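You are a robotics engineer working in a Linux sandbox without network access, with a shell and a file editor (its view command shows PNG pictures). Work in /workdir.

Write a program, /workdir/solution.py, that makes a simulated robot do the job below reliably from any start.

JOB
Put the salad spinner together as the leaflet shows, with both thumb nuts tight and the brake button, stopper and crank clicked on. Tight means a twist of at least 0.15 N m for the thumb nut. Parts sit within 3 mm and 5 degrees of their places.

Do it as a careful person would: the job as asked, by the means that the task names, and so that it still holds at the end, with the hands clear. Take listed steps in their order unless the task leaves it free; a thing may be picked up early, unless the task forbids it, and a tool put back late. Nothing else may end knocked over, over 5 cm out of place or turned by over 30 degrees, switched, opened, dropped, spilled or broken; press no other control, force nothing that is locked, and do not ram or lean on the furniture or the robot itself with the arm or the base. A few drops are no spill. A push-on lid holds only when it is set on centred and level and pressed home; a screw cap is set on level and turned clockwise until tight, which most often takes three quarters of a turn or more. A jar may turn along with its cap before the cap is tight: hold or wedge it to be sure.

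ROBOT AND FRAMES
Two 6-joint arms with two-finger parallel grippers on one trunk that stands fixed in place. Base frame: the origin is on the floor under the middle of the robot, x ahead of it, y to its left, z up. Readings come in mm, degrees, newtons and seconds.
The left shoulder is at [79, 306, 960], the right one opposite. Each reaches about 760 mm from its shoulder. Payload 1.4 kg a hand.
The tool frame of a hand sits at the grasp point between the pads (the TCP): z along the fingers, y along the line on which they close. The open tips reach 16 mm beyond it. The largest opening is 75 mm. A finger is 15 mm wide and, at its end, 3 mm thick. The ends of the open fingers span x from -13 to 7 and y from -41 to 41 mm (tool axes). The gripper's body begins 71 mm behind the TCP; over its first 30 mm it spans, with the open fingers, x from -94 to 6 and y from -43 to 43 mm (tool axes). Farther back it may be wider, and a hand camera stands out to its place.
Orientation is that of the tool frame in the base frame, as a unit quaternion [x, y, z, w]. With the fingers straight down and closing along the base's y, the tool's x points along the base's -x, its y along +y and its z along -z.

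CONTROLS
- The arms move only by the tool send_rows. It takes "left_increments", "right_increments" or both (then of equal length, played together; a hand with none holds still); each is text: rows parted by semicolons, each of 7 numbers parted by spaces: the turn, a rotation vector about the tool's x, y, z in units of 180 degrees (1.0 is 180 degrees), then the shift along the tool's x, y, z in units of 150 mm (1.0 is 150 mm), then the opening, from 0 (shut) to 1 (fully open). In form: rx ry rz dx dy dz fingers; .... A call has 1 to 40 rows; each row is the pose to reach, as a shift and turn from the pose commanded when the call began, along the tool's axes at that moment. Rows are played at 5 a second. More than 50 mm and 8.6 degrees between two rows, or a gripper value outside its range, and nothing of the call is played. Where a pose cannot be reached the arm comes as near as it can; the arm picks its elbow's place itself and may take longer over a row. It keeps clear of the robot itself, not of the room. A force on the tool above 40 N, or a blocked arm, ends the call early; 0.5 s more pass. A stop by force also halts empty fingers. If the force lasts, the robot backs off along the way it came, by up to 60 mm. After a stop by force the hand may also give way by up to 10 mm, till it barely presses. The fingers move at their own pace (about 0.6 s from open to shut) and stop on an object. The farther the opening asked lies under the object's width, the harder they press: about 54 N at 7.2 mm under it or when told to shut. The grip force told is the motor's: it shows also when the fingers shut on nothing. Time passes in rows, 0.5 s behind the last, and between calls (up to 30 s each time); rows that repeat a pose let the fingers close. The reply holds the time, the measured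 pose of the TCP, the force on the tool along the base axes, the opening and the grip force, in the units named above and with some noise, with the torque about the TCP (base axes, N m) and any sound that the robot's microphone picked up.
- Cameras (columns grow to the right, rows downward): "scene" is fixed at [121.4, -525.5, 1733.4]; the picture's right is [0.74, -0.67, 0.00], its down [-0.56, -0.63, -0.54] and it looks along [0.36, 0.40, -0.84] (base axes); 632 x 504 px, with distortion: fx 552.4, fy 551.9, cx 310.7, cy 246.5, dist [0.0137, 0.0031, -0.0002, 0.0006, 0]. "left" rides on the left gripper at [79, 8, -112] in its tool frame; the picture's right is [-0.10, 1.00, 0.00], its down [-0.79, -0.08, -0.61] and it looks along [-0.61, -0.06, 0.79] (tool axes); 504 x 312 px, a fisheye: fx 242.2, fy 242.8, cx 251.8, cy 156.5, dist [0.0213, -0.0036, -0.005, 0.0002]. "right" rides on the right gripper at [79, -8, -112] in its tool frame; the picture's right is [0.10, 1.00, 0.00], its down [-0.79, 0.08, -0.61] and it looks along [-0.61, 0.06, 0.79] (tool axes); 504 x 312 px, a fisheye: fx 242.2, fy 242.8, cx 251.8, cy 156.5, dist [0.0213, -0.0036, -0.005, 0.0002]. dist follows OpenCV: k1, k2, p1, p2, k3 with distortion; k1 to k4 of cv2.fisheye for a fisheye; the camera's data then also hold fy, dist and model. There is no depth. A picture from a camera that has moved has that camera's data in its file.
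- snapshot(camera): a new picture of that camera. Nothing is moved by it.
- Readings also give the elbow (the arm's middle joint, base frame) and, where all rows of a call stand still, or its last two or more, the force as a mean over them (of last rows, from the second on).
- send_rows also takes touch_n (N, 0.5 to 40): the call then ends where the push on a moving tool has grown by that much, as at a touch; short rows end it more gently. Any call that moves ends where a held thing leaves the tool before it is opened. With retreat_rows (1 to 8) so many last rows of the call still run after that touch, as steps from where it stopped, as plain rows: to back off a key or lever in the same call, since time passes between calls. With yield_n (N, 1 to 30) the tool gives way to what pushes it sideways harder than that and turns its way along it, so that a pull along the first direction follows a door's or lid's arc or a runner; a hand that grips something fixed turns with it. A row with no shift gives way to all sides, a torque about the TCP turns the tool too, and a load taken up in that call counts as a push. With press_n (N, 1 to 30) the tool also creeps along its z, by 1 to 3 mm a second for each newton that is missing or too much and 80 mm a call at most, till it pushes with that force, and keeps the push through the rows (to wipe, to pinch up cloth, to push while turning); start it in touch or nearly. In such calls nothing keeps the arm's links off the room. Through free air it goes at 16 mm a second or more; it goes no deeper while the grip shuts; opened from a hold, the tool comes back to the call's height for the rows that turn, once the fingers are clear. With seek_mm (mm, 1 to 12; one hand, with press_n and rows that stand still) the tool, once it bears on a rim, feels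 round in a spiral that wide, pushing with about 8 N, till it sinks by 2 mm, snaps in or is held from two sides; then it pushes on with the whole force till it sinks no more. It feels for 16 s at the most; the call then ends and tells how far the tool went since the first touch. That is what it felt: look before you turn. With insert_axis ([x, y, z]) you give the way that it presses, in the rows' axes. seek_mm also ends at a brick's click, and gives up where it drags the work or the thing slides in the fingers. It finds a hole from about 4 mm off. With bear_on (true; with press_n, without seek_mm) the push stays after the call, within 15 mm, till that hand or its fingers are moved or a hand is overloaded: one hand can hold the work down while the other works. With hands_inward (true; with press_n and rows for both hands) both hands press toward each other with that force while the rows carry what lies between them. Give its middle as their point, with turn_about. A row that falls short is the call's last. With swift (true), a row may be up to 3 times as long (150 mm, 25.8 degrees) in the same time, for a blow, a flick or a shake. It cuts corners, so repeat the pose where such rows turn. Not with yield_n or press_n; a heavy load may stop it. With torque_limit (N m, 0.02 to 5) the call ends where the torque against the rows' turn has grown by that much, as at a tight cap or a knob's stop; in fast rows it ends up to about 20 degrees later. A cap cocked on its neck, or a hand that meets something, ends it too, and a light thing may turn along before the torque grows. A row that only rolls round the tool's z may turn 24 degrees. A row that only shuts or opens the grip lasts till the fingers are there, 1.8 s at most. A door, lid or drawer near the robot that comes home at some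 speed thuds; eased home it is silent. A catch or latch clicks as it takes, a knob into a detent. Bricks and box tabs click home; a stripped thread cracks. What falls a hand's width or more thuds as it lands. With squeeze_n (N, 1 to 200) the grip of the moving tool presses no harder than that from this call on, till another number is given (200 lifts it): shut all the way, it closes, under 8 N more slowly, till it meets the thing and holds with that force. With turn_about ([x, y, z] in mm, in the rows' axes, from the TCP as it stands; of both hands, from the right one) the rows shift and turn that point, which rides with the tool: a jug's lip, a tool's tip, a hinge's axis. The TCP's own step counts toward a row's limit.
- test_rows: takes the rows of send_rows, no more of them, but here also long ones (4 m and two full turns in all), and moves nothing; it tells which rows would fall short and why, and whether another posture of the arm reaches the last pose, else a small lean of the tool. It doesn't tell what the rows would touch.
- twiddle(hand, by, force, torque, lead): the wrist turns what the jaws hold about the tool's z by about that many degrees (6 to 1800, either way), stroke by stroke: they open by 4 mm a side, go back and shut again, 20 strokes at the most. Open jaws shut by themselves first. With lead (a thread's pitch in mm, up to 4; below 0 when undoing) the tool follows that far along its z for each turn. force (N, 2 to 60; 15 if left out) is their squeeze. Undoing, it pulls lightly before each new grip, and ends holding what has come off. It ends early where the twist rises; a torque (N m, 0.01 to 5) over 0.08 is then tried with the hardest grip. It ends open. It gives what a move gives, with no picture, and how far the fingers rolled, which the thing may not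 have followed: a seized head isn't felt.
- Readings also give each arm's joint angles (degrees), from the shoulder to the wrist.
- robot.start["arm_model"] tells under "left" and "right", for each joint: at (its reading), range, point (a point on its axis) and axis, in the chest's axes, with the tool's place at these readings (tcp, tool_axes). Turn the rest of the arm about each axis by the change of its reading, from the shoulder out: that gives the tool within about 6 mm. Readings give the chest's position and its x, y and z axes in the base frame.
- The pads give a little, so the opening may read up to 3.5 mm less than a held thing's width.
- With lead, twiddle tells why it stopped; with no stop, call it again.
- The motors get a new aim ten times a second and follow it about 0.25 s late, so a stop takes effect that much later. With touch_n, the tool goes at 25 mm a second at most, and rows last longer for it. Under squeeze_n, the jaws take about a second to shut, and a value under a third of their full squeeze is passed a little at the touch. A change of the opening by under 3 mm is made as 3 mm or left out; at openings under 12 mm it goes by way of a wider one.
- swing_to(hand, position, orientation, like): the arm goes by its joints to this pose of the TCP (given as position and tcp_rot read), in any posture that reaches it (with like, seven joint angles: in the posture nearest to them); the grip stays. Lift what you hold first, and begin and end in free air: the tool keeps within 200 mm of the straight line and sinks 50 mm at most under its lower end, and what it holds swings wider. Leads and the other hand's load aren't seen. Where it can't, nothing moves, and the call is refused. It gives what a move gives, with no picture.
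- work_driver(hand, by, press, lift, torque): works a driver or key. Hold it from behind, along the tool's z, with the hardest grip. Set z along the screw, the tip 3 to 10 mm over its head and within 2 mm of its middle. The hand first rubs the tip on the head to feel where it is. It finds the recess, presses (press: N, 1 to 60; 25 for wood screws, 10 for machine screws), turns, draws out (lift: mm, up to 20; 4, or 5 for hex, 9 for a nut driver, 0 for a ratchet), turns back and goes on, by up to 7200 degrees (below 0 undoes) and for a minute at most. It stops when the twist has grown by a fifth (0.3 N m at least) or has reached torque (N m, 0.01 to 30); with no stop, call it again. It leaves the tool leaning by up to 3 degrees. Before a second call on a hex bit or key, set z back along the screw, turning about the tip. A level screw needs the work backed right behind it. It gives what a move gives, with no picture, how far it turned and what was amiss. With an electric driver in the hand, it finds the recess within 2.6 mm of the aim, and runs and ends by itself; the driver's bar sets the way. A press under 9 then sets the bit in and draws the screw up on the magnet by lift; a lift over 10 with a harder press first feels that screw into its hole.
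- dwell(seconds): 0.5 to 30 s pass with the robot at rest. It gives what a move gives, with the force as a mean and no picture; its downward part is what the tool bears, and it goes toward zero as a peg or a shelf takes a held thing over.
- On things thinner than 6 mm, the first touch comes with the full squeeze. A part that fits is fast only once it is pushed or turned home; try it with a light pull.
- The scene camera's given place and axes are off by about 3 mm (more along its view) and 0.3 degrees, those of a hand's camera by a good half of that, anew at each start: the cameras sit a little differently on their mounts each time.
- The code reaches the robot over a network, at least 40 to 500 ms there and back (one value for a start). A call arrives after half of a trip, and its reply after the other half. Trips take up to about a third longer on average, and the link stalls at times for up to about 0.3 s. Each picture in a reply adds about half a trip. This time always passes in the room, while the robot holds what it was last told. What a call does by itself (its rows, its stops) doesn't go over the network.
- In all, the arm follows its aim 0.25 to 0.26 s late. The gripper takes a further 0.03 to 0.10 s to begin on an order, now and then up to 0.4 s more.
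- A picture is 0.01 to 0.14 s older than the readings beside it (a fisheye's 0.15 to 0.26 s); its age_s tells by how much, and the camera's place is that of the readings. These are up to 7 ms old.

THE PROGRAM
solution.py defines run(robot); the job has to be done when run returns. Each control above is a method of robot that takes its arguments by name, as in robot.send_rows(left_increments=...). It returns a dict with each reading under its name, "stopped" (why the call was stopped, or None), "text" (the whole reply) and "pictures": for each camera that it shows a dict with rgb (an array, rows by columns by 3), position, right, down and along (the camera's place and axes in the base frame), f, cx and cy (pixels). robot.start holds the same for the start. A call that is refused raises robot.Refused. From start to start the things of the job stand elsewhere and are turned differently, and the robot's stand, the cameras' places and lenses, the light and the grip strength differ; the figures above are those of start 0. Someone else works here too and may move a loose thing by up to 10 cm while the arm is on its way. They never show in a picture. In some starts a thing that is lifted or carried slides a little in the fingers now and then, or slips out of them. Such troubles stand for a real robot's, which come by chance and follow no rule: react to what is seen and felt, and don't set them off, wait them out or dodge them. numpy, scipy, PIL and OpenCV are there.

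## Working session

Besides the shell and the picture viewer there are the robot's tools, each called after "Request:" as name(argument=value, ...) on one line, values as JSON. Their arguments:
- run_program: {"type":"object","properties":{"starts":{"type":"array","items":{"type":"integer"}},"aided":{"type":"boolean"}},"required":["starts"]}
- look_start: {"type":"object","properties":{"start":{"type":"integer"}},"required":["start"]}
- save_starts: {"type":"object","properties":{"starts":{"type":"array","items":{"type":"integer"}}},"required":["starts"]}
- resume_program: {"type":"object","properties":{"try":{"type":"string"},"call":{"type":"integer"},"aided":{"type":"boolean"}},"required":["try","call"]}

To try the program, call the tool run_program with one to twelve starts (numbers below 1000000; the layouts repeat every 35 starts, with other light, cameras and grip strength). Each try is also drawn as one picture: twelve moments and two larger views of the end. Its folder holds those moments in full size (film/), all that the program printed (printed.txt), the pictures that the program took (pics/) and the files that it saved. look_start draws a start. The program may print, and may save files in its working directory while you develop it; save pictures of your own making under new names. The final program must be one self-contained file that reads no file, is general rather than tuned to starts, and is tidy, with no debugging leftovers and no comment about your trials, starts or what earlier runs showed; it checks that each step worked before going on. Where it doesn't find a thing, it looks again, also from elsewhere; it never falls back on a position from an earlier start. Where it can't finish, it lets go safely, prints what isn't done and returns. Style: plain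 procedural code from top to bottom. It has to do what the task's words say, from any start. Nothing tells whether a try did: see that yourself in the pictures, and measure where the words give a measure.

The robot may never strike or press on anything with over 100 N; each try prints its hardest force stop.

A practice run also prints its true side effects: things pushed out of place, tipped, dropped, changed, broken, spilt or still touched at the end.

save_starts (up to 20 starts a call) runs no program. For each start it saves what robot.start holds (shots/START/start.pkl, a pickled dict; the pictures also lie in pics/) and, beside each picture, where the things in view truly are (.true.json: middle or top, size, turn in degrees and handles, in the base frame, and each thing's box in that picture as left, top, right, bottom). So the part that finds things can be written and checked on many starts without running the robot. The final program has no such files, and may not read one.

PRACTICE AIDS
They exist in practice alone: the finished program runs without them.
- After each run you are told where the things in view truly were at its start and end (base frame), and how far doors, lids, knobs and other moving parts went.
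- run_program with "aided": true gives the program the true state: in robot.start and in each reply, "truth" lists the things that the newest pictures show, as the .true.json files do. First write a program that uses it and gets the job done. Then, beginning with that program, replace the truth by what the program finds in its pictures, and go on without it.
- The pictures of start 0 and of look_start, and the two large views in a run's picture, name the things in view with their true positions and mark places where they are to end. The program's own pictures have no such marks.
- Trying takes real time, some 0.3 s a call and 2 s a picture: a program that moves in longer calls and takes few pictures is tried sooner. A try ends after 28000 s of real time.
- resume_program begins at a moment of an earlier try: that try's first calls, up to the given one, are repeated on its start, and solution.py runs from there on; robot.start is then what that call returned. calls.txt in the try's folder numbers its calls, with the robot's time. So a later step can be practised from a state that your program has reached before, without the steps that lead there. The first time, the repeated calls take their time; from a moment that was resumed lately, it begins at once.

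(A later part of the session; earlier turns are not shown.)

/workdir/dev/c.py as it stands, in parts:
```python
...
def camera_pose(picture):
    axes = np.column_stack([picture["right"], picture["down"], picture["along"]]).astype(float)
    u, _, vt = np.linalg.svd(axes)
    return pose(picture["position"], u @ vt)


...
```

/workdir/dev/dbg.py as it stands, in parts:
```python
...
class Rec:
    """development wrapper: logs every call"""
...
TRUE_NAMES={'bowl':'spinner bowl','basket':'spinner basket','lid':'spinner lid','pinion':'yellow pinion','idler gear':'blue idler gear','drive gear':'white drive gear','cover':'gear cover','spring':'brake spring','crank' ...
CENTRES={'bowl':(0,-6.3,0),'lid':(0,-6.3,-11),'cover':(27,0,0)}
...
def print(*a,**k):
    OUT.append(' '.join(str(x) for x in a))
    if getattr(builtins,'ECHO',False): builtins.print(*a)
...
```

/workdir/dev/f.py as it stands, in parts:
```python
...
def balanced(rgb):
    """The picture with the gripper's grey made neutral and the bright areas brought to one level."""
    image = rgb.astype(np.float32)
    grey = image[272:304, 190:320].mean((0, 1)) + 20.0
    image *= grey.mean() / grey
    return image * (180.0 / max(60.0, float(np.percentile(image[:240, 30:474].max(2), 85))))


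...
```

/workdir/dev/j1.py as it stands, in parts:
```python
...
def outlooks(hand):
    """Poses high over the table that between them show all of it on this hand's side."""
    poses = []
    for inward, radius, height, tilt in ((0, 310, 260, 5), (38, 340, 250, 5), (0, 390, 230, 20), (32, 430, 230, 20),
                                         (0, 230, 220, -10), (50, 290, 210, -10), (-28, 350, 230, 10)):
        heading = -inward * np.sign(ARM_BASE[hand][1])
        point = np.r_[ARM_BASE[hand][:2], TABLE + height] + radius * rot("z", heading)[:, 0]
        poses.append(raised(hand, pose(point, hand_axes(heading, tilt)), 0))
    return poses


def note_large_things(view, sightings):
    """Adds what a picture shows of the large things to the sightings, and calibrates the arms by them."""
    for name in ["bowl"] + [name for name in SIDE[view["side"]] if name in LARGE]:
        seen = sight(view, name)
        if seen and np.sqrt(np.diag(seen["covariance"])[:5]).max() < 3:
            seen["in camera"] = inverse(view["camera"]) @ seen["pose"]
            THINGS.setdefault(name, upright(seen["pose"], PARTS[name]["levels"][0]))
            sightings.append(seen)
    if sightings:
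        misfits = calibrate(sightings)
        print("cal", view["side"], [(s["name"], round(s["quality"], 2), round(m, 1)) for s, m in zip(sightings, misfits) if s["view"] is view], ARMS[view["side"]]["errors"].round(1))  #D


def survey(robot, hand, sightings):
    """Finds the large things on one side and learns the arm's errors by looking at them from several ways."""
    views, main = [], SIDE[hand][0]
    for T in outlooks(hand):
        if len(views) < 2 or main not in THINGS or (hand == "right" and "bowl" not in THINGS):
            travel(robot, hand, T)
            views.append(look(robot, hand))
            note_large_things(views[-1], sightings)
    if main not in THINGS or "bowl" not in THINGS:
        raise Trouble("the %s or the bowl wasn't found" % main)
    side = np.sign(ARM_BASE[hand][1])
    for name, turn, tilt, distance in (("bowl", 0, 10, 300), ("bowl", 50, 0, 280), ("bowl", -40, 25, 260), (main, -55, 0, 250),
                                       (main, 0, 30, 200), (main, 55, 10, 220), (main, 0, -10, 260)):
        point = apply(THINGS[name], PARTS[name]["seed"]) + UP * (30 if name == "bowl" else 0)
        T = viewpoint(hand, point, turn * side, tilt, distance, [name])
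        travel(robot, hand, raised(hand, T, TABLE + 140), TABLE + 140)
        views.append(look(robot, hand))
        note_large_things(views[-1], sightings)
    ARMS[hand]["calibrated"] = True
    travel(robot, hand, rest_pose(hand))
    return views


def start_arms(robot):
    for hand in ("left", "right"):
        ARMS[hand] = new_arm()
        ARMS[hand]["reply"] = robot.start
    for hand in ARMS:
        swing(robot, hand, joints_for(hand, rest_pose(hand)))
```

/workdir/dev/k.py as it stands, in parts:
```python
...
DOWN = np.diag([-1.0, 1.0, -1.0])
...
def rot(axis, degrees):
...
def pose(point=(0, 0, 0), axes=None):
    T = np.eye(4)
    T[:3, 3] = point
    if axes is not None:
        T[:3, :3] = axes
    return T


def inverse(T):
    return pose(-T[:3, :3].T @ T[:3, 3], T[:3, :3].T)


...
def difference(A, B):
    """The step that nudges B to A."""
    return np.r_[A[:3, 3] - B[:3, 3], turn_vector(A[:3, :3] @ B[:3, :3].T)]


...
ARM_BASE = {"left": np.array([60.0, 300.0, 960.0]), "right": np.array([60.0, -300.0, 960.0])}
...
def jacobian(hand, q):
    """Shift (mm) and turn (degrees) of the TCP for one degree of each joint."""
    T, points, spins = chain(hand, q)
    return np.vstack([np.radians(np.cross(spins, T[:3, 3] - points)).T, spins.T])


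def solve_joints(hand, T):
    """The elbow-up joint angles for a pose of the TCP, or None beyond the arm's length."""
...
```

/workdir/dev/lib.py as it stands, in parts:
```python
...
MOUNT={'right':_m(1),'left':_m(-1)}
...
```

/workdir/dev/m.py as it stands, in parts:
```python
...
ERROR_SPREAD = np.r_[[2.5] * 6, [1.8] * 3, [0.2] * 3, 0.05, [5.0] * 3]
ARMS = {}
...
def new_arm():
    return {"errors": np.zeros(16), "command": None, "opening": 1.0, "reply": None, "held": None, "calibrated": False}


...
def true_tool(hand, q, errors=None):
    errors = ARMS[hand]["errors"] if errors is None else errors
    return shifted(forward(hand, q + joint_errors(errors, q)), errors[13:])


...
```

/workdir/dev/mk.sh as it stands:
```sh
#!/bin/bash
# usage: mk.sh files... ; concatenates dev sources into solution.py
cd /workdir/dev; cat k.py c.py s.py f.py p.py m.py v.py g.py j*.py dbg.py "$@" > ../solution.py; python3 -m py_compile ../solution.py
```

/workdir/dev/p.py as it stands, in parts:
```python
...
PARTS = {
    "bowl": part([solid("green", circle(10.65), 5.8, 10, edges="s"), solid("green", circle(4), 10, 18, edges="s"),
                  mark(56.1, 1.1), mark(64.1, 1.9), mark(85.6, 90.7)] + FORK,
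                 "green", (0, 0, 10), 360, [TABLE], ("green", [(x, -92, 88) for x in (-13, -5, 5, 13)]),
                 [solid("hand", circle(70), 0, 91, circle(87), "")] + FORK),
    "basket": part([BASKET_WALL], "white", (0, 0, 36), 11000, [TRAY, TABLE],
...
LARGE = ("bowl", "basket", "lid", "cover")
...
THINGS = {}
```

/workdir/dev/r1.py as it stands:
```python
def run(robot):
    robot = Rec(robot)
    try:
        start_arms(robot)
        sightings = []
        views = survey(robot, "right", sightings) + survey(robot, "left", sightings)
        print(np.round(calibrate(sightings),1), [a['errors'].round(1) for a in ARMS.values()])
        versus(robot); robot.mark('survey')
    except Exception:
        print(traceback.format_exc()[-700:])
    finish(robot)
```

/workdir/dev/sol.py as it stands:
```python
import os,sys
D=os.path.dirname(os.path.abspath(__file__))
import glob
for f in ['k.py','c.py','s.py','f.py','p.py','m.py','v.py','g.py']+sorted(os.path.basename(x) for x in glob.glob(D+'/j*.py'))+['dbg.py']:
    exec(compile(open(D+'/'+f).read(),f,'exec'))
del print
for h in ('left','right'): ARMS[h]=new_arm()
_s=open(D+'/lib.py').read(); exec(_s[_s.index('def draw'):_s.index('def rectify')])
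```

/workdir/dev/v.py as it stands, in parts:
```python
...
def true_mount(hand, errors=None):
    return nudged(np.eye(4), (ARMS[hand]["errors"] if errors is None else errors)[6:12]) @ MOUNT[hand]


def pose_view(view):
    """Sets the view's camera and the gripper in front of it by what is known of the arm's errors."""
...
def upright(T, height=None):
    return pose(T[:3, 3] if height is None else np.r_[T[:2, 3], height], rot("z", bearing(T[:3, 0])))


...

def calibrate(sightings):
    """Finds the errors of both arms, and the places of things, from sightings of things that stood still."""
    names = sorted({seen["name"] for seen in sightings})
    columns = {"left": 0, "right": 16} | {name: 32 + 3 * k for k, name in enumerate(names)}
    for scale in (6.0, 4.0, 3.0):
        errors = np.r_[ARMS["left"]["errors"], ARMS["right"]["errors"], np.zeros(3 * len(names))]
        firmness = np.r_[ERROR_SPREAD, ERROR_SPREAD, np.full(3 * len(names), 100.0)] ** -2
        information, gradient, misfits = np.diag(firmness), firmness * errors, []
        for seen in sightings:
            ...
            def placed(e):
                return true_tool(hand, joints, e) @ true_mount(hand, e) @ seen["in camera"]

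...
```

View /tmp/a.png

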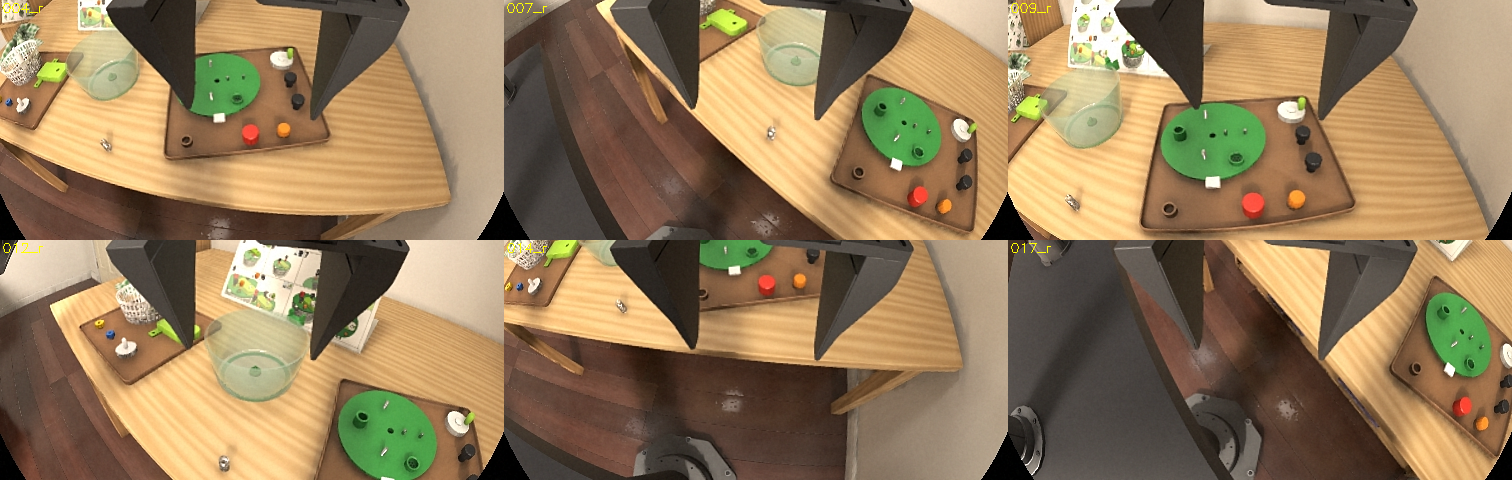

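```bash
cd /workdir/dev; python3 - <<'E'
s=open('v.py').read()
a=s.index('def calibrate')
s=s[:a]+'''def placed(seen, errors=None):
    """Where a sighting puts its thing, given the arm's errors."""
    hand = seen["view"]["side"]
    return true_tool(hand, seen["view"]["joints"], errors) @ true_mount(hand, errors) @ seen["in camera"]


def spells_of_rest(sightings, jump):
    """Groups the sightings of each thing; a new group begins where the thing seems to have been moved."""
    groups = []
    for name in sorted({seen["name"] for seen in sightings}):
        last = None
        for seen in [seen for seen in sightings if seen["name"] == name]:
            point = placed(seen)[:2, 3]
            if last is None or np.linalg.norm(point - last) > jump:
                groups.append([])
            groups[-1].append(seen)
            last = point
    return groups


def calibrate(sightings):
    """Finds the errors of both arms from sightings of large things that stand level at known heights."""
    for jump, scale in ((math.inf, 8.0), (40.0, 5.0), (14.0, 3.0), (10.0, 3.0)):
        groups = spells_of_rest(sightings, jump)
        errors = np.r_[ARMS["left"]["errors"], ARMS["right"]["errors"], np.zeros(3 * len(groups))]
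        firmness = np.r_[ERROR_SPREAD, ERROR_SPREAD, np.full(3 * len(groups), 100.0)] ** -2
        information, gradient = np.diag(firmness), firmness * errors
        for k, group in enumerate(groups):
            name, poses = group[0]["name"], [placed(seen) for seen in group]
            THINGS[name] = upright(pose(np.median([T[:3, 3] for T in poses], 0), np.median([T[:3, :3] for T in poses], 0)),
                                   PARTS[name]["levels"][0])
            for seen, T in zip(group, poses):
                hand, kept = seen["view"]["side"], 6 if PARTS[name]["marker"] else 5
                noise = seen["covariance"] + np.diag([0.7, 0.7, 0.7, 0.15, 0.15, 0.15]) ** 2
                whiten = np.linalg.inv(np.linalg.cholesky(noise[:kept, :kept]))
                slopes, first = np.zeros((6, len(errors))), 0 if hand == "left" else 16
                slopes[:, first:first + 16] = np.column_stack(
                    [difference(placed(seen, ARMS[hand]["errors"] + 0.01 * unit), T) / 0.01 for unit in np.eye(16)])
                slopes[[0, 1, 5], 32 + 3 * k + np.arange(3)] = -1
                error, slopes = whiten @ difference(T, THINGS[name])[:kept], whiten @ slopes[:kept]
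                seen["misfit"] = np.linalg.norm(error)
                trust = 1 / (1 + (seen["misfit"] / scale) ** 2)
                information, gradient = information + trust * slopes.T @ slopes, gradient + trust * slopes.T @ error
        errors = errors - np.linalg.solve(information, gradient)
        ARMS["left"]["errors"], ARMS["right"]["errors"] = errors[:16], errors[16:32]
'''
open('v.py','w').write(s)
s=open('j1.py').read()
s=s.replace("((0, 310, 260, 5), (38, 340, 250, 5), (0, 390, 230, 20), (32, 430, 230, 20),","((0, 310, 260, 5), (38, 380, 250, 10), (33, 520, 230, 30), (0, 450, 230, 20),")
s=s.replace('''            THINGS.setdefault(name, upright(seen["pose"], PARTS[name]["levels"][0]))
''','').replace("misfits = calibrate(sightings)","calibrate(sightings)").replace('''[(s["name"], round(s["quality"], 2), round(m, 1)) for s, m in zip(sightings, misfits) if s["view"] is view], ARMS[view["side"]]["errors"].round(1))''','''[(s["name"], round(s["quality"], 2), round(s["misfit"], 1)) for s in sightings if s["view"] is view])''')
s=s.replace("        if len(views) < 2 or main not in THINGS or (hand == \"right\" and \"bowl\" not in THINGS):","        if len(views) < 3 or main not in THINGS or \"bowl\" not in THINGS:")
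open('j1.py','w').write(s)
s=open('r1.py').read()
s=s.replace("print(np.round(calibrate(sightings),1), [a['errors'].round(1) for a in ARMS.values()])","print('misfit',' '.join('%s%.0f'%(s['name'][:2],s['misfit']) for s in sightings)); [print(a['errors'].round(1)) for a in ARMS.values()]")
open('r1.py','w').write(s)
E
./mk.sh r1.py
```

```text
(no output)
```

Request:
run_program(starts=[0,31,6,18,26,10], aided=true)

```text
start 0: the program ran to its end; ended at 71 s after 44 calls; force stops 0; side effects: none; picture: runs/011_start0/film.png
truly, at the start (base frame, mm): spinner bowl middle [457.0, -131.0, 790.0], turned 178.0 degrees; spinner basket middle [624.0, 194.0, 792.0], turned -92.0 degrees; spinner lid middle [608.0, -388.0, 758.0], turned -97.0 degrees; yellow pinion middle [500.0, 234.0, 755.0], turned -92.0 degrees; blue idler gear middle [497.0, 164.0, 755.0], turned -92.0 degrees; white drive gear middle [494.0, 79.0, 766.0], turned -92.0 degrees; gear cover middle [619.0, 52.0, 753.0], turned -92.0 degrees; brake spring middle [620.0, -186.0, 753.0], turned 48.0 degrees; thumb nut middle [575.0, -531.0, 758.0], turned -97.0 degrees; thumb nut middle [517.0, -524.0, 758.0], turned -97.0 degrees; crank wheel middle [647.0, -540.0, 761.0], turned -97.0 degrees; brake button middle [475.0, -423.0, 754.0], turned -97.0 degrees; rinse stopper middle [468.0, -480.0, 754.0], turned -97.0 degrees; first spinner tray middle [576.0, 136.0, 748.0], turned -92.0 degrees
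truly, at the end (base frame, mm): spinner bowl middle [457.0, -131.0, 790.0], turned 178.0 degrees; spinner basket middle [624.0, 194.0, 792.0], turned -92.0 degrees; spinner lid middle [608.0, -388.0, 758.0], turned -97.0 degrees; yellow pinion middle [500.0, 234.0, 755.0], turned -92.0 degrees; blue idler gear middle [497.0, 164.0, 755.0], turned -92.0 degrees; white drive gear middle [494.0, 79.0, 766.0], turned -92.0 degrees; gear cover middle [619.0, 52.0, 753.0], turned -92.0 degrees; brake spring middle [620.0, -186.0, 753.0], turned 48.0 degrees; thumb nut middle [575.0, -531.0, 758.0], turned -97.0 degrees; thumb nut middle [517.0, -524.0, 758.0], turned -97.0 degrees; crank wheel middle [647.0, -540.0, 761.0], turned -97.0 degrees; brake button middle [475.0, -423.0, 754.0], turned -97.0 degrees; rinse stopper middle [468.0, -480.0, 754.0], turned -97.0 degrees; second spinner tray middle [575.0, -430.0, 747.0], turned -97.0 degrees
== survey call 44 t 71.3

start 31: the program ran to its end; ended at 70 s after 44 calls; force stops 0; side effects: none; picture: runs/011_start31/film.png
truly, at the start (base frame, mm): spinner bowl middle [598.0, 43.0, 790.0], turned 76.0 degrees; spinner basket middle [583.0, 399.0, 792.0], turned -89.0 degrees; spinner lid middle [597.0, -210.0, 758.0], turned -76.0 degrees; yellow pinion middle [457.0, 432.0, 755.0], turned -89.0 degrees; blue idler gear middle [458.0, 362.0, 755.0], turned -89.0 degrees; white drive gear middle [459.0, 277.0, 766.0], turned -89.0 degrees; gear cover middle [586.0, 257.0, 753.0], turned -89.0 degrees; brake spring middle [422.0, -35.0, 753.0], turned 81.0 degrees; thumb nut middle [617.0, -356.0, 758.0], turned -76.0 degrees; thumb nut middle [561.0, -370.0, 758.0], turned -76.0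 degrees; crank wheel middle [688.0, -338.0, 761.0], turned -76.0 degrees; brake button middle [485.0, -290.0, 754.0], turned -76.0 degrees; rinse stopper middle [499.0, -346.0, 754.0], turned -76.0 degrees; first spinner tray middle [538.0, 338.0, 748.0], turned -89.0 degrees; second spinner tray middle [581.0, -261.0, 747.0], turned -76.0 degrees
truly, at the end (base frame, mm): spinner bowl middle [598.0, 43.0, 790.0], turned 76.0 degrees; spinner basket middle [583.0, 399.0, 792.0], turned -89.0 degrees; spinner lid middle [597.0, -210.0, 758.0], turned -76.0 degrees; yellow pinion middle [457.0, 432.0, 755.0], turned -89.0 degrees; blue idler gear middle [458.0, 362.0, 755.0], turned -89.0 degrees; white drive gear middle [459.0, 277.0, 766.0], turned -89.0 degrees; gear cover middle [586.0, 257.0, 753.0], turned -89.0 degrees; brake spring middle [422.0, -35.0, 753.0], turned 81.0 degrees; thumb nut middle [617.0, -356.0, 758.0], turned -76.0 degrees; thumb nut middle [561.0, -370.0, 758.0], turned -76.0 degrees; crank wheel middle [688.0, -338.0, 761.0], turned -76.0 degrees; brake button middle [485.0, -290.0, 754.0], turned -76.0 degrees; rinse stopper middle [499.0, -346.0, 754.0], turned -76.0 degrees; first spinner tray middle [538.0, 338.0, 748.0], turned -89.0 degrees; second spinner tray middle [581.0, -261.0, 747.0], turned -76.0 degrees
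== survey call 44 t 70.2

start 6: the program ran to its end; ended at 78 s after 44 calls; force stops 0; side effects: none; picture: runs/011_start6/film.png
truly, at the start (base frame, mm): spinner bowl middle [417.0, 7.0, 790.0], turned -70.0 degrees; spinner basket middle [546.0, 345.0, 792.0], turned -90.0 degrees; spinner lid middle [566.0, -237.0, 758.0], turned -84.0 degrees; yellow pinion middle [420.0, 380.0, 755.0], turned -90.0 degrees; blue idler gear middle [420.0, 310.0, 755.0], turned -90.0 degrees; white drive gear middle [420.0, 225.0, 766.0], turned -90.0 degrees; gear cover middle [546.0, 203.0, 753.0], turned -90.0 degrees; brake spring middle [416.0, -196.0, 757.0], turned 53.0 degrees; thumb nut middle [565.0, -384.0, 758.0], turned -84.0 degrees; thumb nut middle [507.0, -390.0, 758.0], turned -84.0 degrees; crank wheel middle [637.0, -377.0, 761.0], turned -84.0 degrees; brake button middle [444.0, -301.0, 754.0], turned -84.0 degrees; rinse stopper middle [450.0, -357.0, 754.0], turned -84.0 degrees; first spinner tray middle [500.0, 285.0, 748.0], turned -90.0 degrees; second spinner tray middle [543.0, -286.0, 747.0], turned -84.0 degrees
truly, at the end (base frame, mm): spinner bowl middle [417.0, 7.0, 790.0], turned -70.0 degrees; spinner basket middle [546.0, 345.0, 792.0], turned -90.0 degrees; spinner lid middle [566.0, -237.0, 758.0], turned -84.0 degrees; yellow pinion middle [420.0, 380.0, 755.0], turned -90.0 degrees; blue idler gear middle [420.0, 310.0, 755.0], turned -90.0 degrees; white drive gear middle [420.0, 225.0, 766.0], turned -90.0 degrees; gear cover middle [546.0, 203.0, 753.0], turned -90.0 degrees; brake spring middle [416.0, -196.0, 757.0], turned 53.0 degrees; thumb nut middle [565.0, -384.0, 758.0], turned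 -84.0 degrees; thumb nut middle [507.0, -390.0, 758.0], turned -84.0 degrees; crank wheel middle [637.0, -377.0, 761.0], turned -84.0 degrees; brake button middle [444.0, -301.0, 754.0], turned -84.0 degrees; rinse stopper middle [450.0, -357.0, 754.0], turned -84.0 degrees; first spinner tray middle [500.0, 285.0, 748.0], turned -90.0 degrees; second spinner tray middle [543.0, -286.0, 747.0], turned -84.0 degrees
== survey call 44 t 78.3

start 18: the program ran to its end; ended at 78 s after 44 calls; force stops 0; side effects: none; picture: runs/011_start18/film.png
truly, at the start (base frame, mm): spinner bowl middle [427.0, -169.0, 790.0], turned 172.0 degrees; spinner basket middle [417.0, 204.0, 792.0], turned -91.0 degrees; spinner lid middle [472.0, -394.0, 758.0], turned -92.0 degrees; yellow pinion middle [291.0, 241.0, 755.0], turned -91.0 degrees; blue idler gear middle [290.0, 171.0, 755.0], turned -91.0 degrees; white drive gear middle [289.0, 86.0, 766.0], turned -91.0 degrees; gear cover middle [415.0, 62.0, 753.0], turned -91.0 degrees; brake spring middle [288.0, -267.0, 753.0], turned 84.0 degrees; thumb nut middle [452.0, -539.0, 758.0], turned -92.0 degrees; thumb nut middle [394.0, -538.0, 758.0], turned -92.0 degrees; crank wheel middle [525.0, -542.0, 761.0], turned -92.0 degrees; brake button middle [343.0, -441.0, 754.0], turned -92.0 degrees; rinse stopper middle [342.0, -498.0, 754.0], turned -92.0 degrees; first spinner tray middle [370.0, 145.0, 748.0], turned -91.0 degrees; second spinner tray middle [443.0, -439.0, 747.0], turned -92.0 degrees; salad spinner leaflet middle [694.0, -50.0, 873.0], turned -88.0 degrees
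truly, at the end (base frame, mm): spinner bowl middle [427.0, -169.0, 790.0], turned 172.0 degrees; spinner basket middle [417.0, 204.0, 792.0], turned -91.0 degrees; spinner lid middle [472.0, -394.0, 758.0], turned -92.0 degrees; yellow pinion middle [291.0, 241.0, 755.0], turned -91.0 degrees; blue idler gear middle [290.0, 171.0, 755.0], turned -91.0 degrees; white drive gear middle [289.0, 86.0, 766.0], turned -91.0 degrees; gear cover middle [415.0, 62.0, 753.0], turned -91.0 degrees; brake spring middle [288.0, -267.0, 753.0], turned 84.0 degrees; thumb nut middle [452.0, -539.0, 758.0], turned -92.0 degrees; thumb nut middle [394.0, -538.0, 758.0], turned -92.0 degrees; crank wheel middle [525.0, -542.0, 761.0], turned -92.0 degrees; brake button middle [343.0, -441.0, 754.0], turned -92.0 degrees; rinse stopper middle [342.0, -498.0, 754.0], turned -92.0 degrees; second spinner tray middle [443.0, -439.0, 747.0], turned -92.0 degrees; first spinner tray middle [370.0, 145.0, 748.0], turned -91.0 degrees; green napkin middle [571.0, 407.0, 757.0], its own corners [[652.0, 469.0, 741.0], [596.0, 368.0, 741.0], [578.0, 261.0, 741.0], [460.0, 489.0, 741.0]], 40% lying open
== survey call 44 t 78.3

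start 26: the program ran to its end; ended at 88 s after 44 calls; force stops 0; side effects: none; picture: runs/011_start26/film.png
truly, at the start (base frame, mm): spinner bowl middle [430.0, -146.0, 790.0], turned -87.0 degrees; spinner basket middle [411.0, 236.0, 792.0], turned -88.0 degrees; spinner lid middle [438.0, -375.0, 758.0], turned -84.0 degrees; yellow pinion middle [284.0, 267.0, 755.0], turned -88.0 degrees; blue idler gear middle [286.0, 197.0, 755.0], turned -88.0 degrees; white drive gear middle [290.0, 112.0, 766.0], turned -88.0 degrees; gear cover middle [416.0, 94.0, 753.0], turned -88.0 degrees; brake spring middle [254.0, -222.0, 753.0], turned 33.0 degrees; thumb nut middle [439.0, -522.0, 758.0], turned -84.0 degrees; thumb nut middle [381.0, -529.0, 758.0], turned -84.0 degrees; crank wheel middle [511.0, -514.0, 761.0], turned -84.0 degrees; brake button middle [317.0, -440.0, 754.0], turned -84.0 degrees; rinse stopper middle [323.0, -497.0, 754.0], turned -84.0 degrees; second spinner tray middle [416.0, -424.0, 747.0], turned -84.0 degrees; first spinner tray middle [367.0, 175.0, 748.0], turned -88.0 degrees
truly, at the end (base frame, mm): spinner bowl middle [430.0, -146.0, 790.0], turned -87.0 degrees; spinner basket middle [411.0, 236.0, 792.0], turned -88.0 degrees; spinner lid middle [438.0, -375.0, 758.0], turned -84.0 degrees; yellow pinion middle [284.0, 267.0, 755.0], turned -88.0 degrees; blue idler gear middle [286.0, 197.0, 755.0], turned -88.0 degrees; white drive gear middle [290.0, 112.0, 766.0], turned -88.0 degrees; gear cover middle [416.0, 94.0, 753.0], turned -88.0 degrees; brake spring middle [254.0, -222.0, 753.0], turned 33.0 degrees; thumb nut middle [439.0, -522.0, 758.0], turned -84.0 degrees; thumb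 nut middle [381.0, -529.0, 758.0], turned -84.0 degrees; crank wheel middle [511.0, -514.0, 761.0], turned -84.0 degrees; brake button middle [317.0, -440.0, 754.0], turned -84.0 degrees; rinse stopper middle [323.0, -497.0, 754.0], turned -84.0 degrees; second spinner tray middle [416.0, -424.0, 747.0], turned -84.0 degrees; first spinner tray middle [367.0, 175.0, 748.0], turned -88.0 degrees; green napkin middle [571.0, 457.0, 757.0], its own corners [[652.0, 519.0, 741.0], [596.0, 418.0, 741.0], [578.0, 311.0, 741.0], [460.0, 539.0, 741.0]], 40% lying open
== survey call 44 t 88.1

start 10: the program ran to its end; ended at 73 s after 44 calls; force stops 0; side effects: none; picture: runs/011_start10/film.png
truly, at the start (base frame, mm): spinner bowl middle [524.0, 35.0, 790.0], turned 115.0 degrees; spinner basket middle [576.0, 403.0, 792.0], turned -90.0 degrees; spinner lid middle [598.0, -206.0, 758.0], turned -85.0 degrees; yellow pinion middle [451.0, 439.0, 755.0], turned -90.0 degrees; blue idler gear middle [450.0, 369.0, 755.0], turned -90.0 degrees; white drive gear middle [450.0, 284.0, 766.0], turned -90.0 degrees; gear cover middle [576.0, 261.0, 753.0], turned -90.0 degrees; brake spring middle [400.0, -109.0, 753.0], turned -32.0 degrees; thumb nut middle [595.0, -353.0, 758.0], turned -85.0 degrees; thumb nut middle [537.0, -357.0, 758.0], turned -85.0 degrees; crank wheel middle [667.0, -347.0, 761.0], turned -85.0 degrees; brake button middle [475.0, -267.0, 754.0], turned -85.0 degrees; rinse stopper middle [480.0, -324.0, 754.0], turned -85.0 degrees; first spinner tray middle [530.0, 343.0, 748.0], turned -90.0 degrees; second spinner tray middle [574.0, -254.0, 747.0], turned -85.0 degrees
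truly, at the end (base frame, mm): spinner bowl middle [524.0, 35.0, 790.0], turned 115.0 degrees; spinner basket middle [576.0, 403.0, 792.0], turned -90.0 degrees; spinner lid middle [598.0, -206.0, 758.0], turned -85.0 degrees; yellow pinion middle [451.0, 439.0, 755.0], turned -90.0 degrees; blue idler gear middle [450.0, 369.0, 755.0], turned -90.0 degrees; white drive gear middle [450.0, 284.0, 766.0], turned -90.0 degrees; gear cover middle [576.0, 261.0, 753.0], turned -90.0 degrees; brake spring middle [400.0, -109.0, 753.0], turned -32.0 degrees; thumb nut middle [595.0, -353.0, 758.0], turned -85.0 degrees; thumb nut middle [537.0, -357.0, 758.0], turned -85.0 degrees; crank wheel middle [667.0, -347.0, 761.0], turned -85.0 degrees; brake button middle [475.0, -267.0, 754.0], turned -85.0 degrees; rinse stopper middle [480.0, -324.0, 754.0], turned -85.0 degrees; first spinner tray middle [530.0, 343.0, 748.0], turned -90.0 degrees; second spinner tray middle [574.0, -254.0, 747.0], turned -85.0 degrees
== survey call 44 t 72.5
```

```bash
cd /workdir; for d in runs/011*; do echo $d; grep -v '^cal' $d/out.txt | cut -c1-260; done
```

```text
runs/011_start0
misfit bo4 li2 bo10 bo3 li2 bo1 li1 bo3 li1 li4 li1 li2 bo5 ba3 bo5 co5 ba3 bo3 co2 bo6 co4 ba7 bo4 bo2 co2 ba2 co1 ba3 bo6 co2 ba1 co4 ba4
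[-1.1 -0.8  0.6 -3.3  0.3  3.1 -1.   0.5 -1.1 -0.3 -0.1 -0.   0.  -0.4 -0.4 -2.9]
[-0.7 -0.4 -0.  -0.8 -1.7  2.3  2.  -0.5 -3.2 -0.1 -0.  -0.   0.1  0.4  0.4  3.4]
vs truth: bowl [  8.7 -10.    0. ] y-0.9; lid [  3.3 -14.5   0. ] y-1.0; basket [ 15. -13.   0.]; cover [ 10.4 -13.5   0. ] y-1.2
== survey call 44 t 71.3
runs/011_start10
misfit li4 bo1 li2 bo3 li3 bo2 li1 bo8 li4 li2 li3 li3 co5 bo1 co2 bo4 co4 bo2 co3 ba7 bo3 co2 co2 ba3 co1 ba4 bo3 co2 ba1
[-0.3 -0.6  0.6 -1.  -5.1 -1.9 -0.2  2.  -0.9 -0.2 -0.1 -0.  -0.  -0.8  2.4 -0.8]
[-1.6 -0.8  1.7  2.7 -2.1 -4.5 -0.3  1.   0.6  0.1 -0.2  0.   0.1  0.8 -2.4 -0.7]
vs truth: lid [-12.8 -20.7   0. ] y-2.2; bowl [ -4.9 -18.3   0. ] y-1.9; cover [  1.  -19.3   0. ] y-2.1; basket [  6.9 -17.6   0. ]
== survey call 44 t 72.5
runs/011_start18
misfit bo11 li4 bo3 bo3 li1 bo2 li3 bo1 li1 li3 li3 bo1 li2 co6 ba3 bo2 co2 bo4 bo4 co4 bo3 co5 co5 bo2 co1 ba1 bo11 co2 ba2
[-1.6  0.3 -0.3  0.9 -0.5 -0.3  1.7  1.  -4.4  0.1  0.1 -0.   0.  -1.   0.9 -2. ]
[-1.3 -0.   0.6  4.7 -0.3  1.7  0.3  1.7 -1.3 -0.1 -0.  -0.  -0.   1.  -0.9 -2.6]
vs truth: bowl [-16.8  -9.7   0. ] y-2.0; lid [-23.3 -13.3   0. ] y-1.4; basket [-6.8 -7.9  0. ]; cover [-11.2  -9.4   0. ] y-1.4
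== survey call 44 t 78.3
runs/011_start26
misfit bo5 li3 bo8 bo3 bo3 li3 bo4 bo7 li1 li1 li2 bo3 li3 co4 ba5 bo14 co2 bo4 bo3 bo3 co2 bo6 co2 bo10 co3 co2 ba6 bo4 co2 ba3
[-1.4 -0.   0.2 -0.6 -1.5 -2.4  2.5 -1.5 -4.2  0.1 -0.2  0.   0.  -0.8  0.4 -0.8]
[-0.6 -1.3  1.6  3.  -2.7  0.8 -2.   1.  -0.7  0.  -0.2 -0.  -0.   0.8 -0.4 -3.7]
vs truth: bowl [-12.6 -12.    0. ] y-2.3; lid [-21.2 -13.5   0. ] y-1.6; basket [-0.8 -7.7  0. ]; cover [-5.2 -9.4  0. ] y-1.7
== survey call 44 t 88.1
runs/011_start31
misfit li3 li2 bo5 bo3 li2 li3 bo16 bo2 li2 li4 bo3 li3 li2 co4 co1 ba3 bo5 bo2 co2 bo8 co2 ba1 co2 co4 ba3 co1 ba2 bo3 co2 ba2
[ 0.8 -0.9  1.9  1.  -0.3  3.8  0.7 -0.9 -2.  -0.1 -0.4 -0.   0.   0.7  2.1  2.2]
[ 1.  -0.7  0.7 -1.  -0.2  0.2  0.6  0.8 -1.7  0.1  0.  -0.   0.  -0.7 -2.1  0.8]
vs truth: lid [0.2 6.6 0. ] y0.7; bowl [-3.4  7.   0. ] y1.1; cover [-8.8  6.8  0. ] y1.0; basket [-9.9  7.2  0. ]
== survey call 44 t 70.2
runs/011_start6
misfit bo5 li2 bo3 li2 bo1 bo2 bo5 li2 li3 li2 li1 bo6 ba3 bo3 co2 bo4 co2 bo3 bo5 bo3 co5 bo16 co2 ba2 co1 bo5 co3 ba4
[-0.2 -0.3  1.   1.1 -0.9  0.4 -0.3  1.2  0.1 -0.  -0.3 -0.   0.   0.3 -0.6  1.1]
[ 1.1 -1.3  1.6  1.7 -4.2 -1.1 -1.1 -0.   0.8  0.1 -0.1  0.  -0.  -0.3  0.6 -3.2]
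vs truth: bowl [ 0.3 -8.5  0. ] y126.6; lid [-11.   -6.3   0. ] y-0.8; basket [-8.1 -4.4  0. ]; cover [-9.7 -5.6  0. ] y-0.5
== survey call 44 t 78.3
```

```bash
cd /workdir/dev; cat >> sol.py <<'E'
builtins.REPLAY=True
class Replay:
    class Refused(Exception): pass
    def __init__(s,path,first=0):
        s.log=pickle.load(open(glob.glob('/workdir/runs/'+path)[0]+'/log.pkl','rb')); s.i=first; s.start=s.log[first]['reply']
    def __getattr__(s,n):
        def f(**k):
            s.i+=1
            if s.i>=len(s.log) or s.log[s.i]['name']!=n: raise EOFError('replay diverged at %d: %s'%(s.i,n))
            return s.log[s.i]['reply']
        return f
def reset():
    THINGS.clear()
    for h in ('left','right'): ARMS[h]=new_arm()
def logged_views(log):
    """all views of a log, posed by the present calibration"""
    V=[]; gap={}
    for i,e in enumerate(log):
        for h in ARMS: gap[h]=e['reply'].get(h+'_finger_gap',gap.get(h))
        if e['name']=='snapshot':
            h=e['args']['camera']; p=e['reply']['pictures'][h]
            V.append(pose_view(dict(picture=p,image=balanced(p['rgb']),side=h,joints=solve_joints(h,camera_pose(p)@inverse(MOUNT[h])),gap=gap[h],call=i,truth=e['reply'].get('truth'))))
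    return V
def true_pose(robot,n):
    t=robot.truth[TRUE_NAMES[n]]; R=rot('z',t['yaw']); return pose(np.r_[t['centre'][:2],t['foot_top_z'][0]],R)@pose(-np.array(CENTRES.get(n,(0,0,0)),float))
E
cat > t15.py <<'E'
from sol import *
from scipy.optimize import least_squares
ALL=[]
for st in (0,31,6,18,26,10):
    reset(); robot=Rec(Replay('011_start%d'%st)); start_arms(robot); S=[]
    survey(robot,'right',S); survey(robot,'left',S)
    for h in ARMS:
        U=[s for s in S if s['view']['side']==h]
        sp=ERROR_SPREAD.copy(); sp[13:]=30; sp[12]=.2
        def res(e,raw=False):
            o=[]
            for s in U:
                k=6 if PARTS[s['name']]['marker'] else 5
                d=difference(placed(s,e),true_pose(robot,s['name']))
                o.append(np.r_[np.linalg.solve(np.linalg.cholesky((s['covariance']+np.diag([.7,.7,.7,.15,.15,.4])**2)[:k,:k]),d[:k]),[0]*(6-k)] if not raw else d)
            return np.array(o) if raw else np.r_[np.concatenate(o),e/sp]
        e=least_squares(res,ARMS[h]['errors'],loss='cauchy',f_scale=1.5,x_scale=sp).x
        print(st,h,e, np.median(np.abs(res(e,True)),0)); ALL.append((h,e,[(s['name'],d,np.sqrt(np.diag(s['covariance'])),s['quality']) for s,d in zip(U,res(e,True))]))
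pickle.dump(ALL,open('/tmp/cal.pkl','wb'))
for n in LARGE:
    D=np.array([d for h,e,R in ALL for m,d,c,q in R if m==n]); C=np.array([c for h,e,R in ALL for m,d,c,q in R if m==n]); print(n,np.median(D,0),np.median(np.abs(D),0),np.percentile(np.abs(D),90,0),np.median(C,0))
for h in ARMS:
    J=jacobian(h,solve_joints(h,pose([400,ARM_BASE[h][1],850],DOWN)))[:3]
    for hh,e,R in ALL:
        if hh==h: print(h,e[13:],-J@e[:6])
E
time python3 t15.py
```

```text
cal right [('bowl', 0.82, 1.4), ('lid', 0.71, 1.5)]
cal right [('bowl', 0.77, 5.1)]
cal right []
cal right [('bowl', 0.8, 2.4), ('lid', 0.67, 2.2)]
cal right [('bowl', 0.87, 1.2), ('lid', 0.78, 0.6)]
cal right [('bowl', 0.77, 3.3)]
cal right [('lid', 0.83, 1.4)]
cal right [('lid', 0.8, 3.6)]
cal right [('lid', 0.81, 1.4)]
cal right [('lid', 0.8, 1.9)]
cal left []
cal left [('bowl', 0.83, 0.9), ('basket', 0.89, 1.8)]
cal left [('bowl', 0.78, 4.6), ('cover', 0.96, 2.1), ('basket', 0.89, 1.3)]
cal left [('bowl', 0.85, 2.6), ('cover', 0.97, 2.1)]
cal left [('bowl', 0.78, 2.3), ('cover', 0.89, 2.2), ('basket', 0.8, 6.4)]
cal left [('bowl', 0.82, 2.7)]
cal left [('bowl', 0.72, 2.2), ('cover', 0.96, 3.4), ('basket', 0.91, 3.7)]
cal left [('cover', 0.92, 1.6), ('basket', 0.9, 3.0)]
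cal left [('bowl', 0.74, 5.4), ('cover', 0.94, 2.5), ('basket', 0.77, 1.3)]
cal left [('cover', 0.9, 3.6), ('basket', 0.79, 3.5)]
0 left [  0.02  -1.41   0.71  -3.11   0.13   3.15  -1.01  -0.25  -1.37  -0.52  -0.    -0.01   0.07 -15.55   2.28  -5.43] [0.96 0.81 0.85 0.18 0.24 0.56]
0 right [ 0.52 -0.92  0.12 -0.52 -1.64  2.22  1.07 -0.05 -7.59 -0.11 -0.   -0.01  0.1  -3.21  2.36 -3.77] [0.4  0.63 0.55 0.09 0.06 0.23]
cal right [('lid', 0.69, 0.0)]
cal right [('lid', 0.73, 2.6)]
cal right [('bowl', 0.81, 0.8)]
cal right [('bowl', 0.71, 2.1), ('lid', 0.83, 2.7)]
cal right [('lid', 0.77, 1.1)]
cal right [('bowl', 0.68, 14.7)]
cal right [('bowl', 0.8, 1.7), ('lid', 0.84, 1.5)]
cal right [('lid', 0.83, 2.8)]
cal right [('bowl', 0.81, 2.9), ('lid', 0.8, 2.6)]
cal right [('lid', 0.81, 2.0)]
cal left [('cover', 0.94, 0.2)]
cal left [('cover', 0.94, 2.7), ('basket', 0.86, 1.5)]
cal left [('bowl', 0.89, 2.3)]
cal left [('bowl', 0.82, 1.5), ('cover', 0.95, 1.5)]
cal left [('bowl', 0.77, 6.4), ('cover', 0.92, 1.6), ('basket', 0.64, 1.1)]
cal left []
cal left [('cover', 0.97, 2.4)]
cal left [('cover', 0.96, 2.5), ('basket', 0.84, 1.8)]
cal left [('cover', 0.92, 1.1), ('basket', 0.65, 1.8)]
cal left [('bowl', 0.72, 2.7), ('cover', 0.91, 2.2), ('basket', 0.85, 2.3)]
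31 left [-0.28 -0.74  1.49  1.41 -0.37  3.76  0.21 -1.94 -5.82 -0.19 -0.57  0.    0.02 10.53  5.9  -2.25] [0.84 0.69 0.67 0.18 0.22 0.17]
31 right [ 0.16 -0.99  1.07 -1.17 -0.23  0.26  0.64  0.68 -1.48  0.08 -0.01 -0.01  0.07 -1.48 -0.71  0.64] [0.48 0.37 1.04 0.24 0.13 0.29]
cal right [('bowl', 0.81, 1.9), ('lid', 0.67, 2.1)]
cal right []
cal right [('bowl', 0.83, 1.8), ('lid', 0.7, 1.6)]
cal right [('bowl', 0.85, 1.2)]
cal right [('bowl', 0.85, 1.4)]
cal right [('bowl', 0.8, 5.0), ('lid', 0.85, 1.7)]
cal right [('lid', 0.84, 3.4)]
cal right [('lid', 0.85, 2.0)]
cal right [('lid', 0.82, 0.8)]
cal left [('bowl', 0.87, 0.4), ('basket', 0.88, 1.5)]
cal left [('bowl', 0.87, 4.1), ('cover', 0.97, 2.1)]
cal left []
cal left [('bowl', 0.91, 3.3), ('cover', 0.96, 1.9)]
cal left [('bowl', 0.82, 2.6)]
cal left [('bowl', 0.88, 3.8)]
cal left [('bowl', 0.84, 2.9), ('cover', 0.95, 3.8)]
cal left [('bowl', 0.66, 16.3), ('cover', 0.95, 1.4), ('basket', 0.75, 1.2)]
cal left [('cover', 0.92, 0.5)]
cal left [('bowl', 0.78, 5.1), ('cover', 0.95, 2.6), ('basket', 0.78, 4.3)]
6 left [-0.09 -0.6   1.63  0.74 -0.9   0.43 -0.69  1.17 -0.32 -0.13 -0.21 -0.01  0.03 10.58  3.77  0.95] [0.38 0.54 1.26 0.29 0.32 0.32]
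6 right [ 1.29 -1.08  1.    2.21 -4.25 -0.91 -0.86  0.23  0.37  0.07 -0.18  0.   -0.02 10.95  4.64 -5.14] [0.14 0.56 0.48 0.22 0.09 0.35]
cal right [('bowl', 0.84, 1.3), ('lid', 0.71, 6.0)]
cal right [('bowl', 0.93, 3.7)]
cal right []
cal right [('bowl', 0.82, 2.9), ('lid', 0.75, 2.4)]
cal right [('bowl', 0.96, 1.0), ('lid', 0.65, 1.5)]
cal right [('bowl', 0.79, 0.8)]
cal right [('lid', 0.74, 1.6)]
cal right [('lid', 0.78, 3.8)]
cal right [('lid', 0.76, 3.0)]
cal right [('bowl', 0.92, 1.4), ('lid', 0.82, 2.5)]
cal left [('cover', 0.84, 5.4), ('basket', 0.89, 1.3)]
cal left [('bowl', 0.84, 2.7), ('cover', 0.98, 1.2)]
cal left [('bowl', 0.86, 3.5)]
cal left [('bowl', 0.91, 3.4)]
cal left [('cover', 0.94, 2.4)]
cal left [('bowl', 0.9, 2.6)]
cal left [('cover', 0.97, 2.5)]
cal left [('cover', 0.96, 4.6)]
cal left [('bowl', 0.78, 2.5), ('cover', 0.97, 1.6), ('basket', 0.84, 1.8)]
cal left [('bowl', 0.79, 10.7), ('cover', 0.97, 2.4), ('basket', 0.85, 2.0)]
18 left [ -0.01  -0.36  -0.44   1.5   -0.5   -0.2    0.26   0.99 -10.2    0.01   0.12  -0.01   0.08   4.18  -0.5  -12.29] [0.77 0.61 1.22 0.27 0.19 0.33]
18 right [ 0.47  0.15  0.57  4.54 -0.35  1.6   0.91  1.58 -2.73 -0.1  -0.09 -0.02 -0.03 21.77 -0.77 -2.84] [0.38 0.85 0.63 0.23 0.13 0.45]
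cal right [('bowl', 0.77, 0.8), ('lid', 0.7, 2.1)]
cal right [('bowl', 0.84, 4.0)]
cal right []
cal right [('bowl', 0.82, 3.8)]
cal right [('bowl', 0.9, 2.1), ('lid', 0.69, 1.5)]
cal right [('bowl', 0.8, 2.3)]
cal right [('bowl', 0.72, 6.7), ('lid', 0.83, 1.4)]
cal right [('lid', 0.79, 2.4)]
cal right [('lid', 0.76, 2.7)]
cal right [('bowl', 0.88, 3.3), ('lid', 0.79, 2.6)]
cal left [('cover', 0.83, 0.8), ('basket', 0.9, 1.0)]
cal left [('bowl', 0.7, 7.4), ('cover', 0.97, 2.0)]
cal left [('bowl', 0.85, 4.2)]
cal left [('bowl', 0.83, 5.0)]
cal left [('bowl', 0.87, 2.2), ('cover', 0.95, 1.1)]
cal left []
cal left [('bowl', 0.73, 5.2), ('cover', 0.95, 1.9)]
cal left [('bowl', 0.66, 9.9), ('cover', 0.94, 3.7)]
cal left [('cover', 0.96, 2.5), ('basket', 0.71, 5.3)]
cal left [('bowl', 0.74, 3.8), ('cover', 0.98, 1.7), ('basket', 0.91, 3.2)]
26 left [  0.6   -1.21   0.91  -0.46  -1.66  -2.6    1.3   -2.23 -10.52   0.04  -0.2    0.02   0.11  -0.32  -2.48 -10.99] [0.69 1.27 1.04 0.35 0.3  0.4 ]
26 right [ 1.48 -1.48  1.49  3.28 -2.71  0.67 -1.41  1.17 -1.73  0.01 -0.23 -0.01 -0.03 19.81 -0.8  -6.19] [0.18 0.56 0.75 0.36 0.18 0.54]
cal right [('lid', 0.65, 0.3)]
cal right [('bowl', 0.72, 1.2), ('lid', 0.62, 1.7)]
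cal right []
cal right [('bowl', 0.76, 1.3), ('lid', 0.71, 2.1)]
cal right [('bowl', 0.8, 1.4), ('lid', 0.67, 1.0)]
cal right [('bowl', 0.79, 9.5)]
cal right [('lid', 0.85, 4.2)]
cal right [('lid', 0.84, 2.1)]
cal right [('lid', 0.84, 2.5)]
cal right [('lid', 0.86, 3.4)]
cal left [('cover', 0.93, 0.9)]
cal left [('bowl', 0.83, 1.1), ('cover', 0.93, 0.7)]
cal left []
cal left [('bowl', 0.85, 1.9), ('cover', 0.86, 3.7)]
cal left [('bowl', 0.74, 1.0), ('cover', 0.93, 3.6), ('basket', 0.67, 5.8)]
cal left [('bowl', 0.83, 3.7)]
cal left [('cover', 0.96, 3.1)]
cal left [('cover', 0.98, 2.1), ('basket', 0.68, 1.9)]
cal left [('cover', 0.94, 0.9), ('basket', 0.65, 4.0)]
cal left [('bowl', 0.74, 2.8), ('cover', 0.98, 2.1), ('basket', 0.69, 1.1)]
10 left [ 1.35 -0.73  0.6  -1.01 -5.05 -1.8  -0.12  2.34 -0.72 -0.22  0.02 -0.   -0.02 -3.95  5.41 -1.71] [0.48 0.85 0.64 0.2  0.14 0.3 ]
10 right [ 0.38 -1.2   1.85  2.74 -2.12 -4.49 -0.98  0.74  1.04  0.08 -0.23  0.01  0.08 16.31  0.54 -2.54] [0.4  0.8  0.71 0.1  0.13 0.17]
bowl [-0.01 -0.06  0.35 -0.08  0.1   0.02] [0.55 0.66 1.02 0.23 0.2  0.39] [1.81 3.17 2.68 0.67 0.7  2.  ] [0.24 0.22 0.33 0.12 0.11 0.32]
basket [ 0.64  0.5  -0.78 -0.03 -0.07 90.78] [ 0.72  1.23  0.85  0.36  0.24 90.78] [ 1.94  2.21  2.77  0.81  1.29 95.21] [0.43 0.36 0.57 0.31 0.35 0.01]
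lid [ 0.02 -0.4  -0.14 -0.04  0.02  0.04] [0.25 0.76 0.5  0.24 0.12 0.23] [1.16 1.85 1.62 0.48 0.25 0.57] [0.18 0.13 0.23 0.17 0.16 0.11]
cover [-0.36 -0.09  0.45 -0.04 -0.01 -0.05] [0.46 0.78 0.8  0.2  0.2  0.16] [2.68 2.26 2.46 0.74 0.66 0.43] [0.39 0.23 0.62 0.41 0.39 0.21]
left [-15.55   2.28  -5.43] [-11.55   1.94  -3.14]
left [10.53  5.9  -2.25] [13.27  5.66 -0.35]
left [10.58  3.77  0.95] [11.59  3.46  1.4 ]
left [  4.18  -0.5  -12.29] [ 2.98  1.34 -4.61]
left [ -0.32  -2.48 -10.99] [ 1.17 -0.74 -3.38]
left [-3.95  5.41 -1.71] [-2.08  5.25 -1.32]
right [-3.21  2.36 -3.77] [-3.24  3.35 -4.36]
right [-1.48 -0.71  0.64] [-0.49 -0.07 -1.13]
right [10.95  4.64 -5.14] [13.15  3.99 -4.43]
right [21.77 -0.77 -2.84] [22.72 -0.55 -0.75]
right [19.81 -0.8  -6.19] [19.71 -0.43 -5.91]
right [16.31  0.54 -2.54] [20.15  0.47 -2.69]
real	0m30.312s
user	0m30.370s
sys	0m0.136s
```

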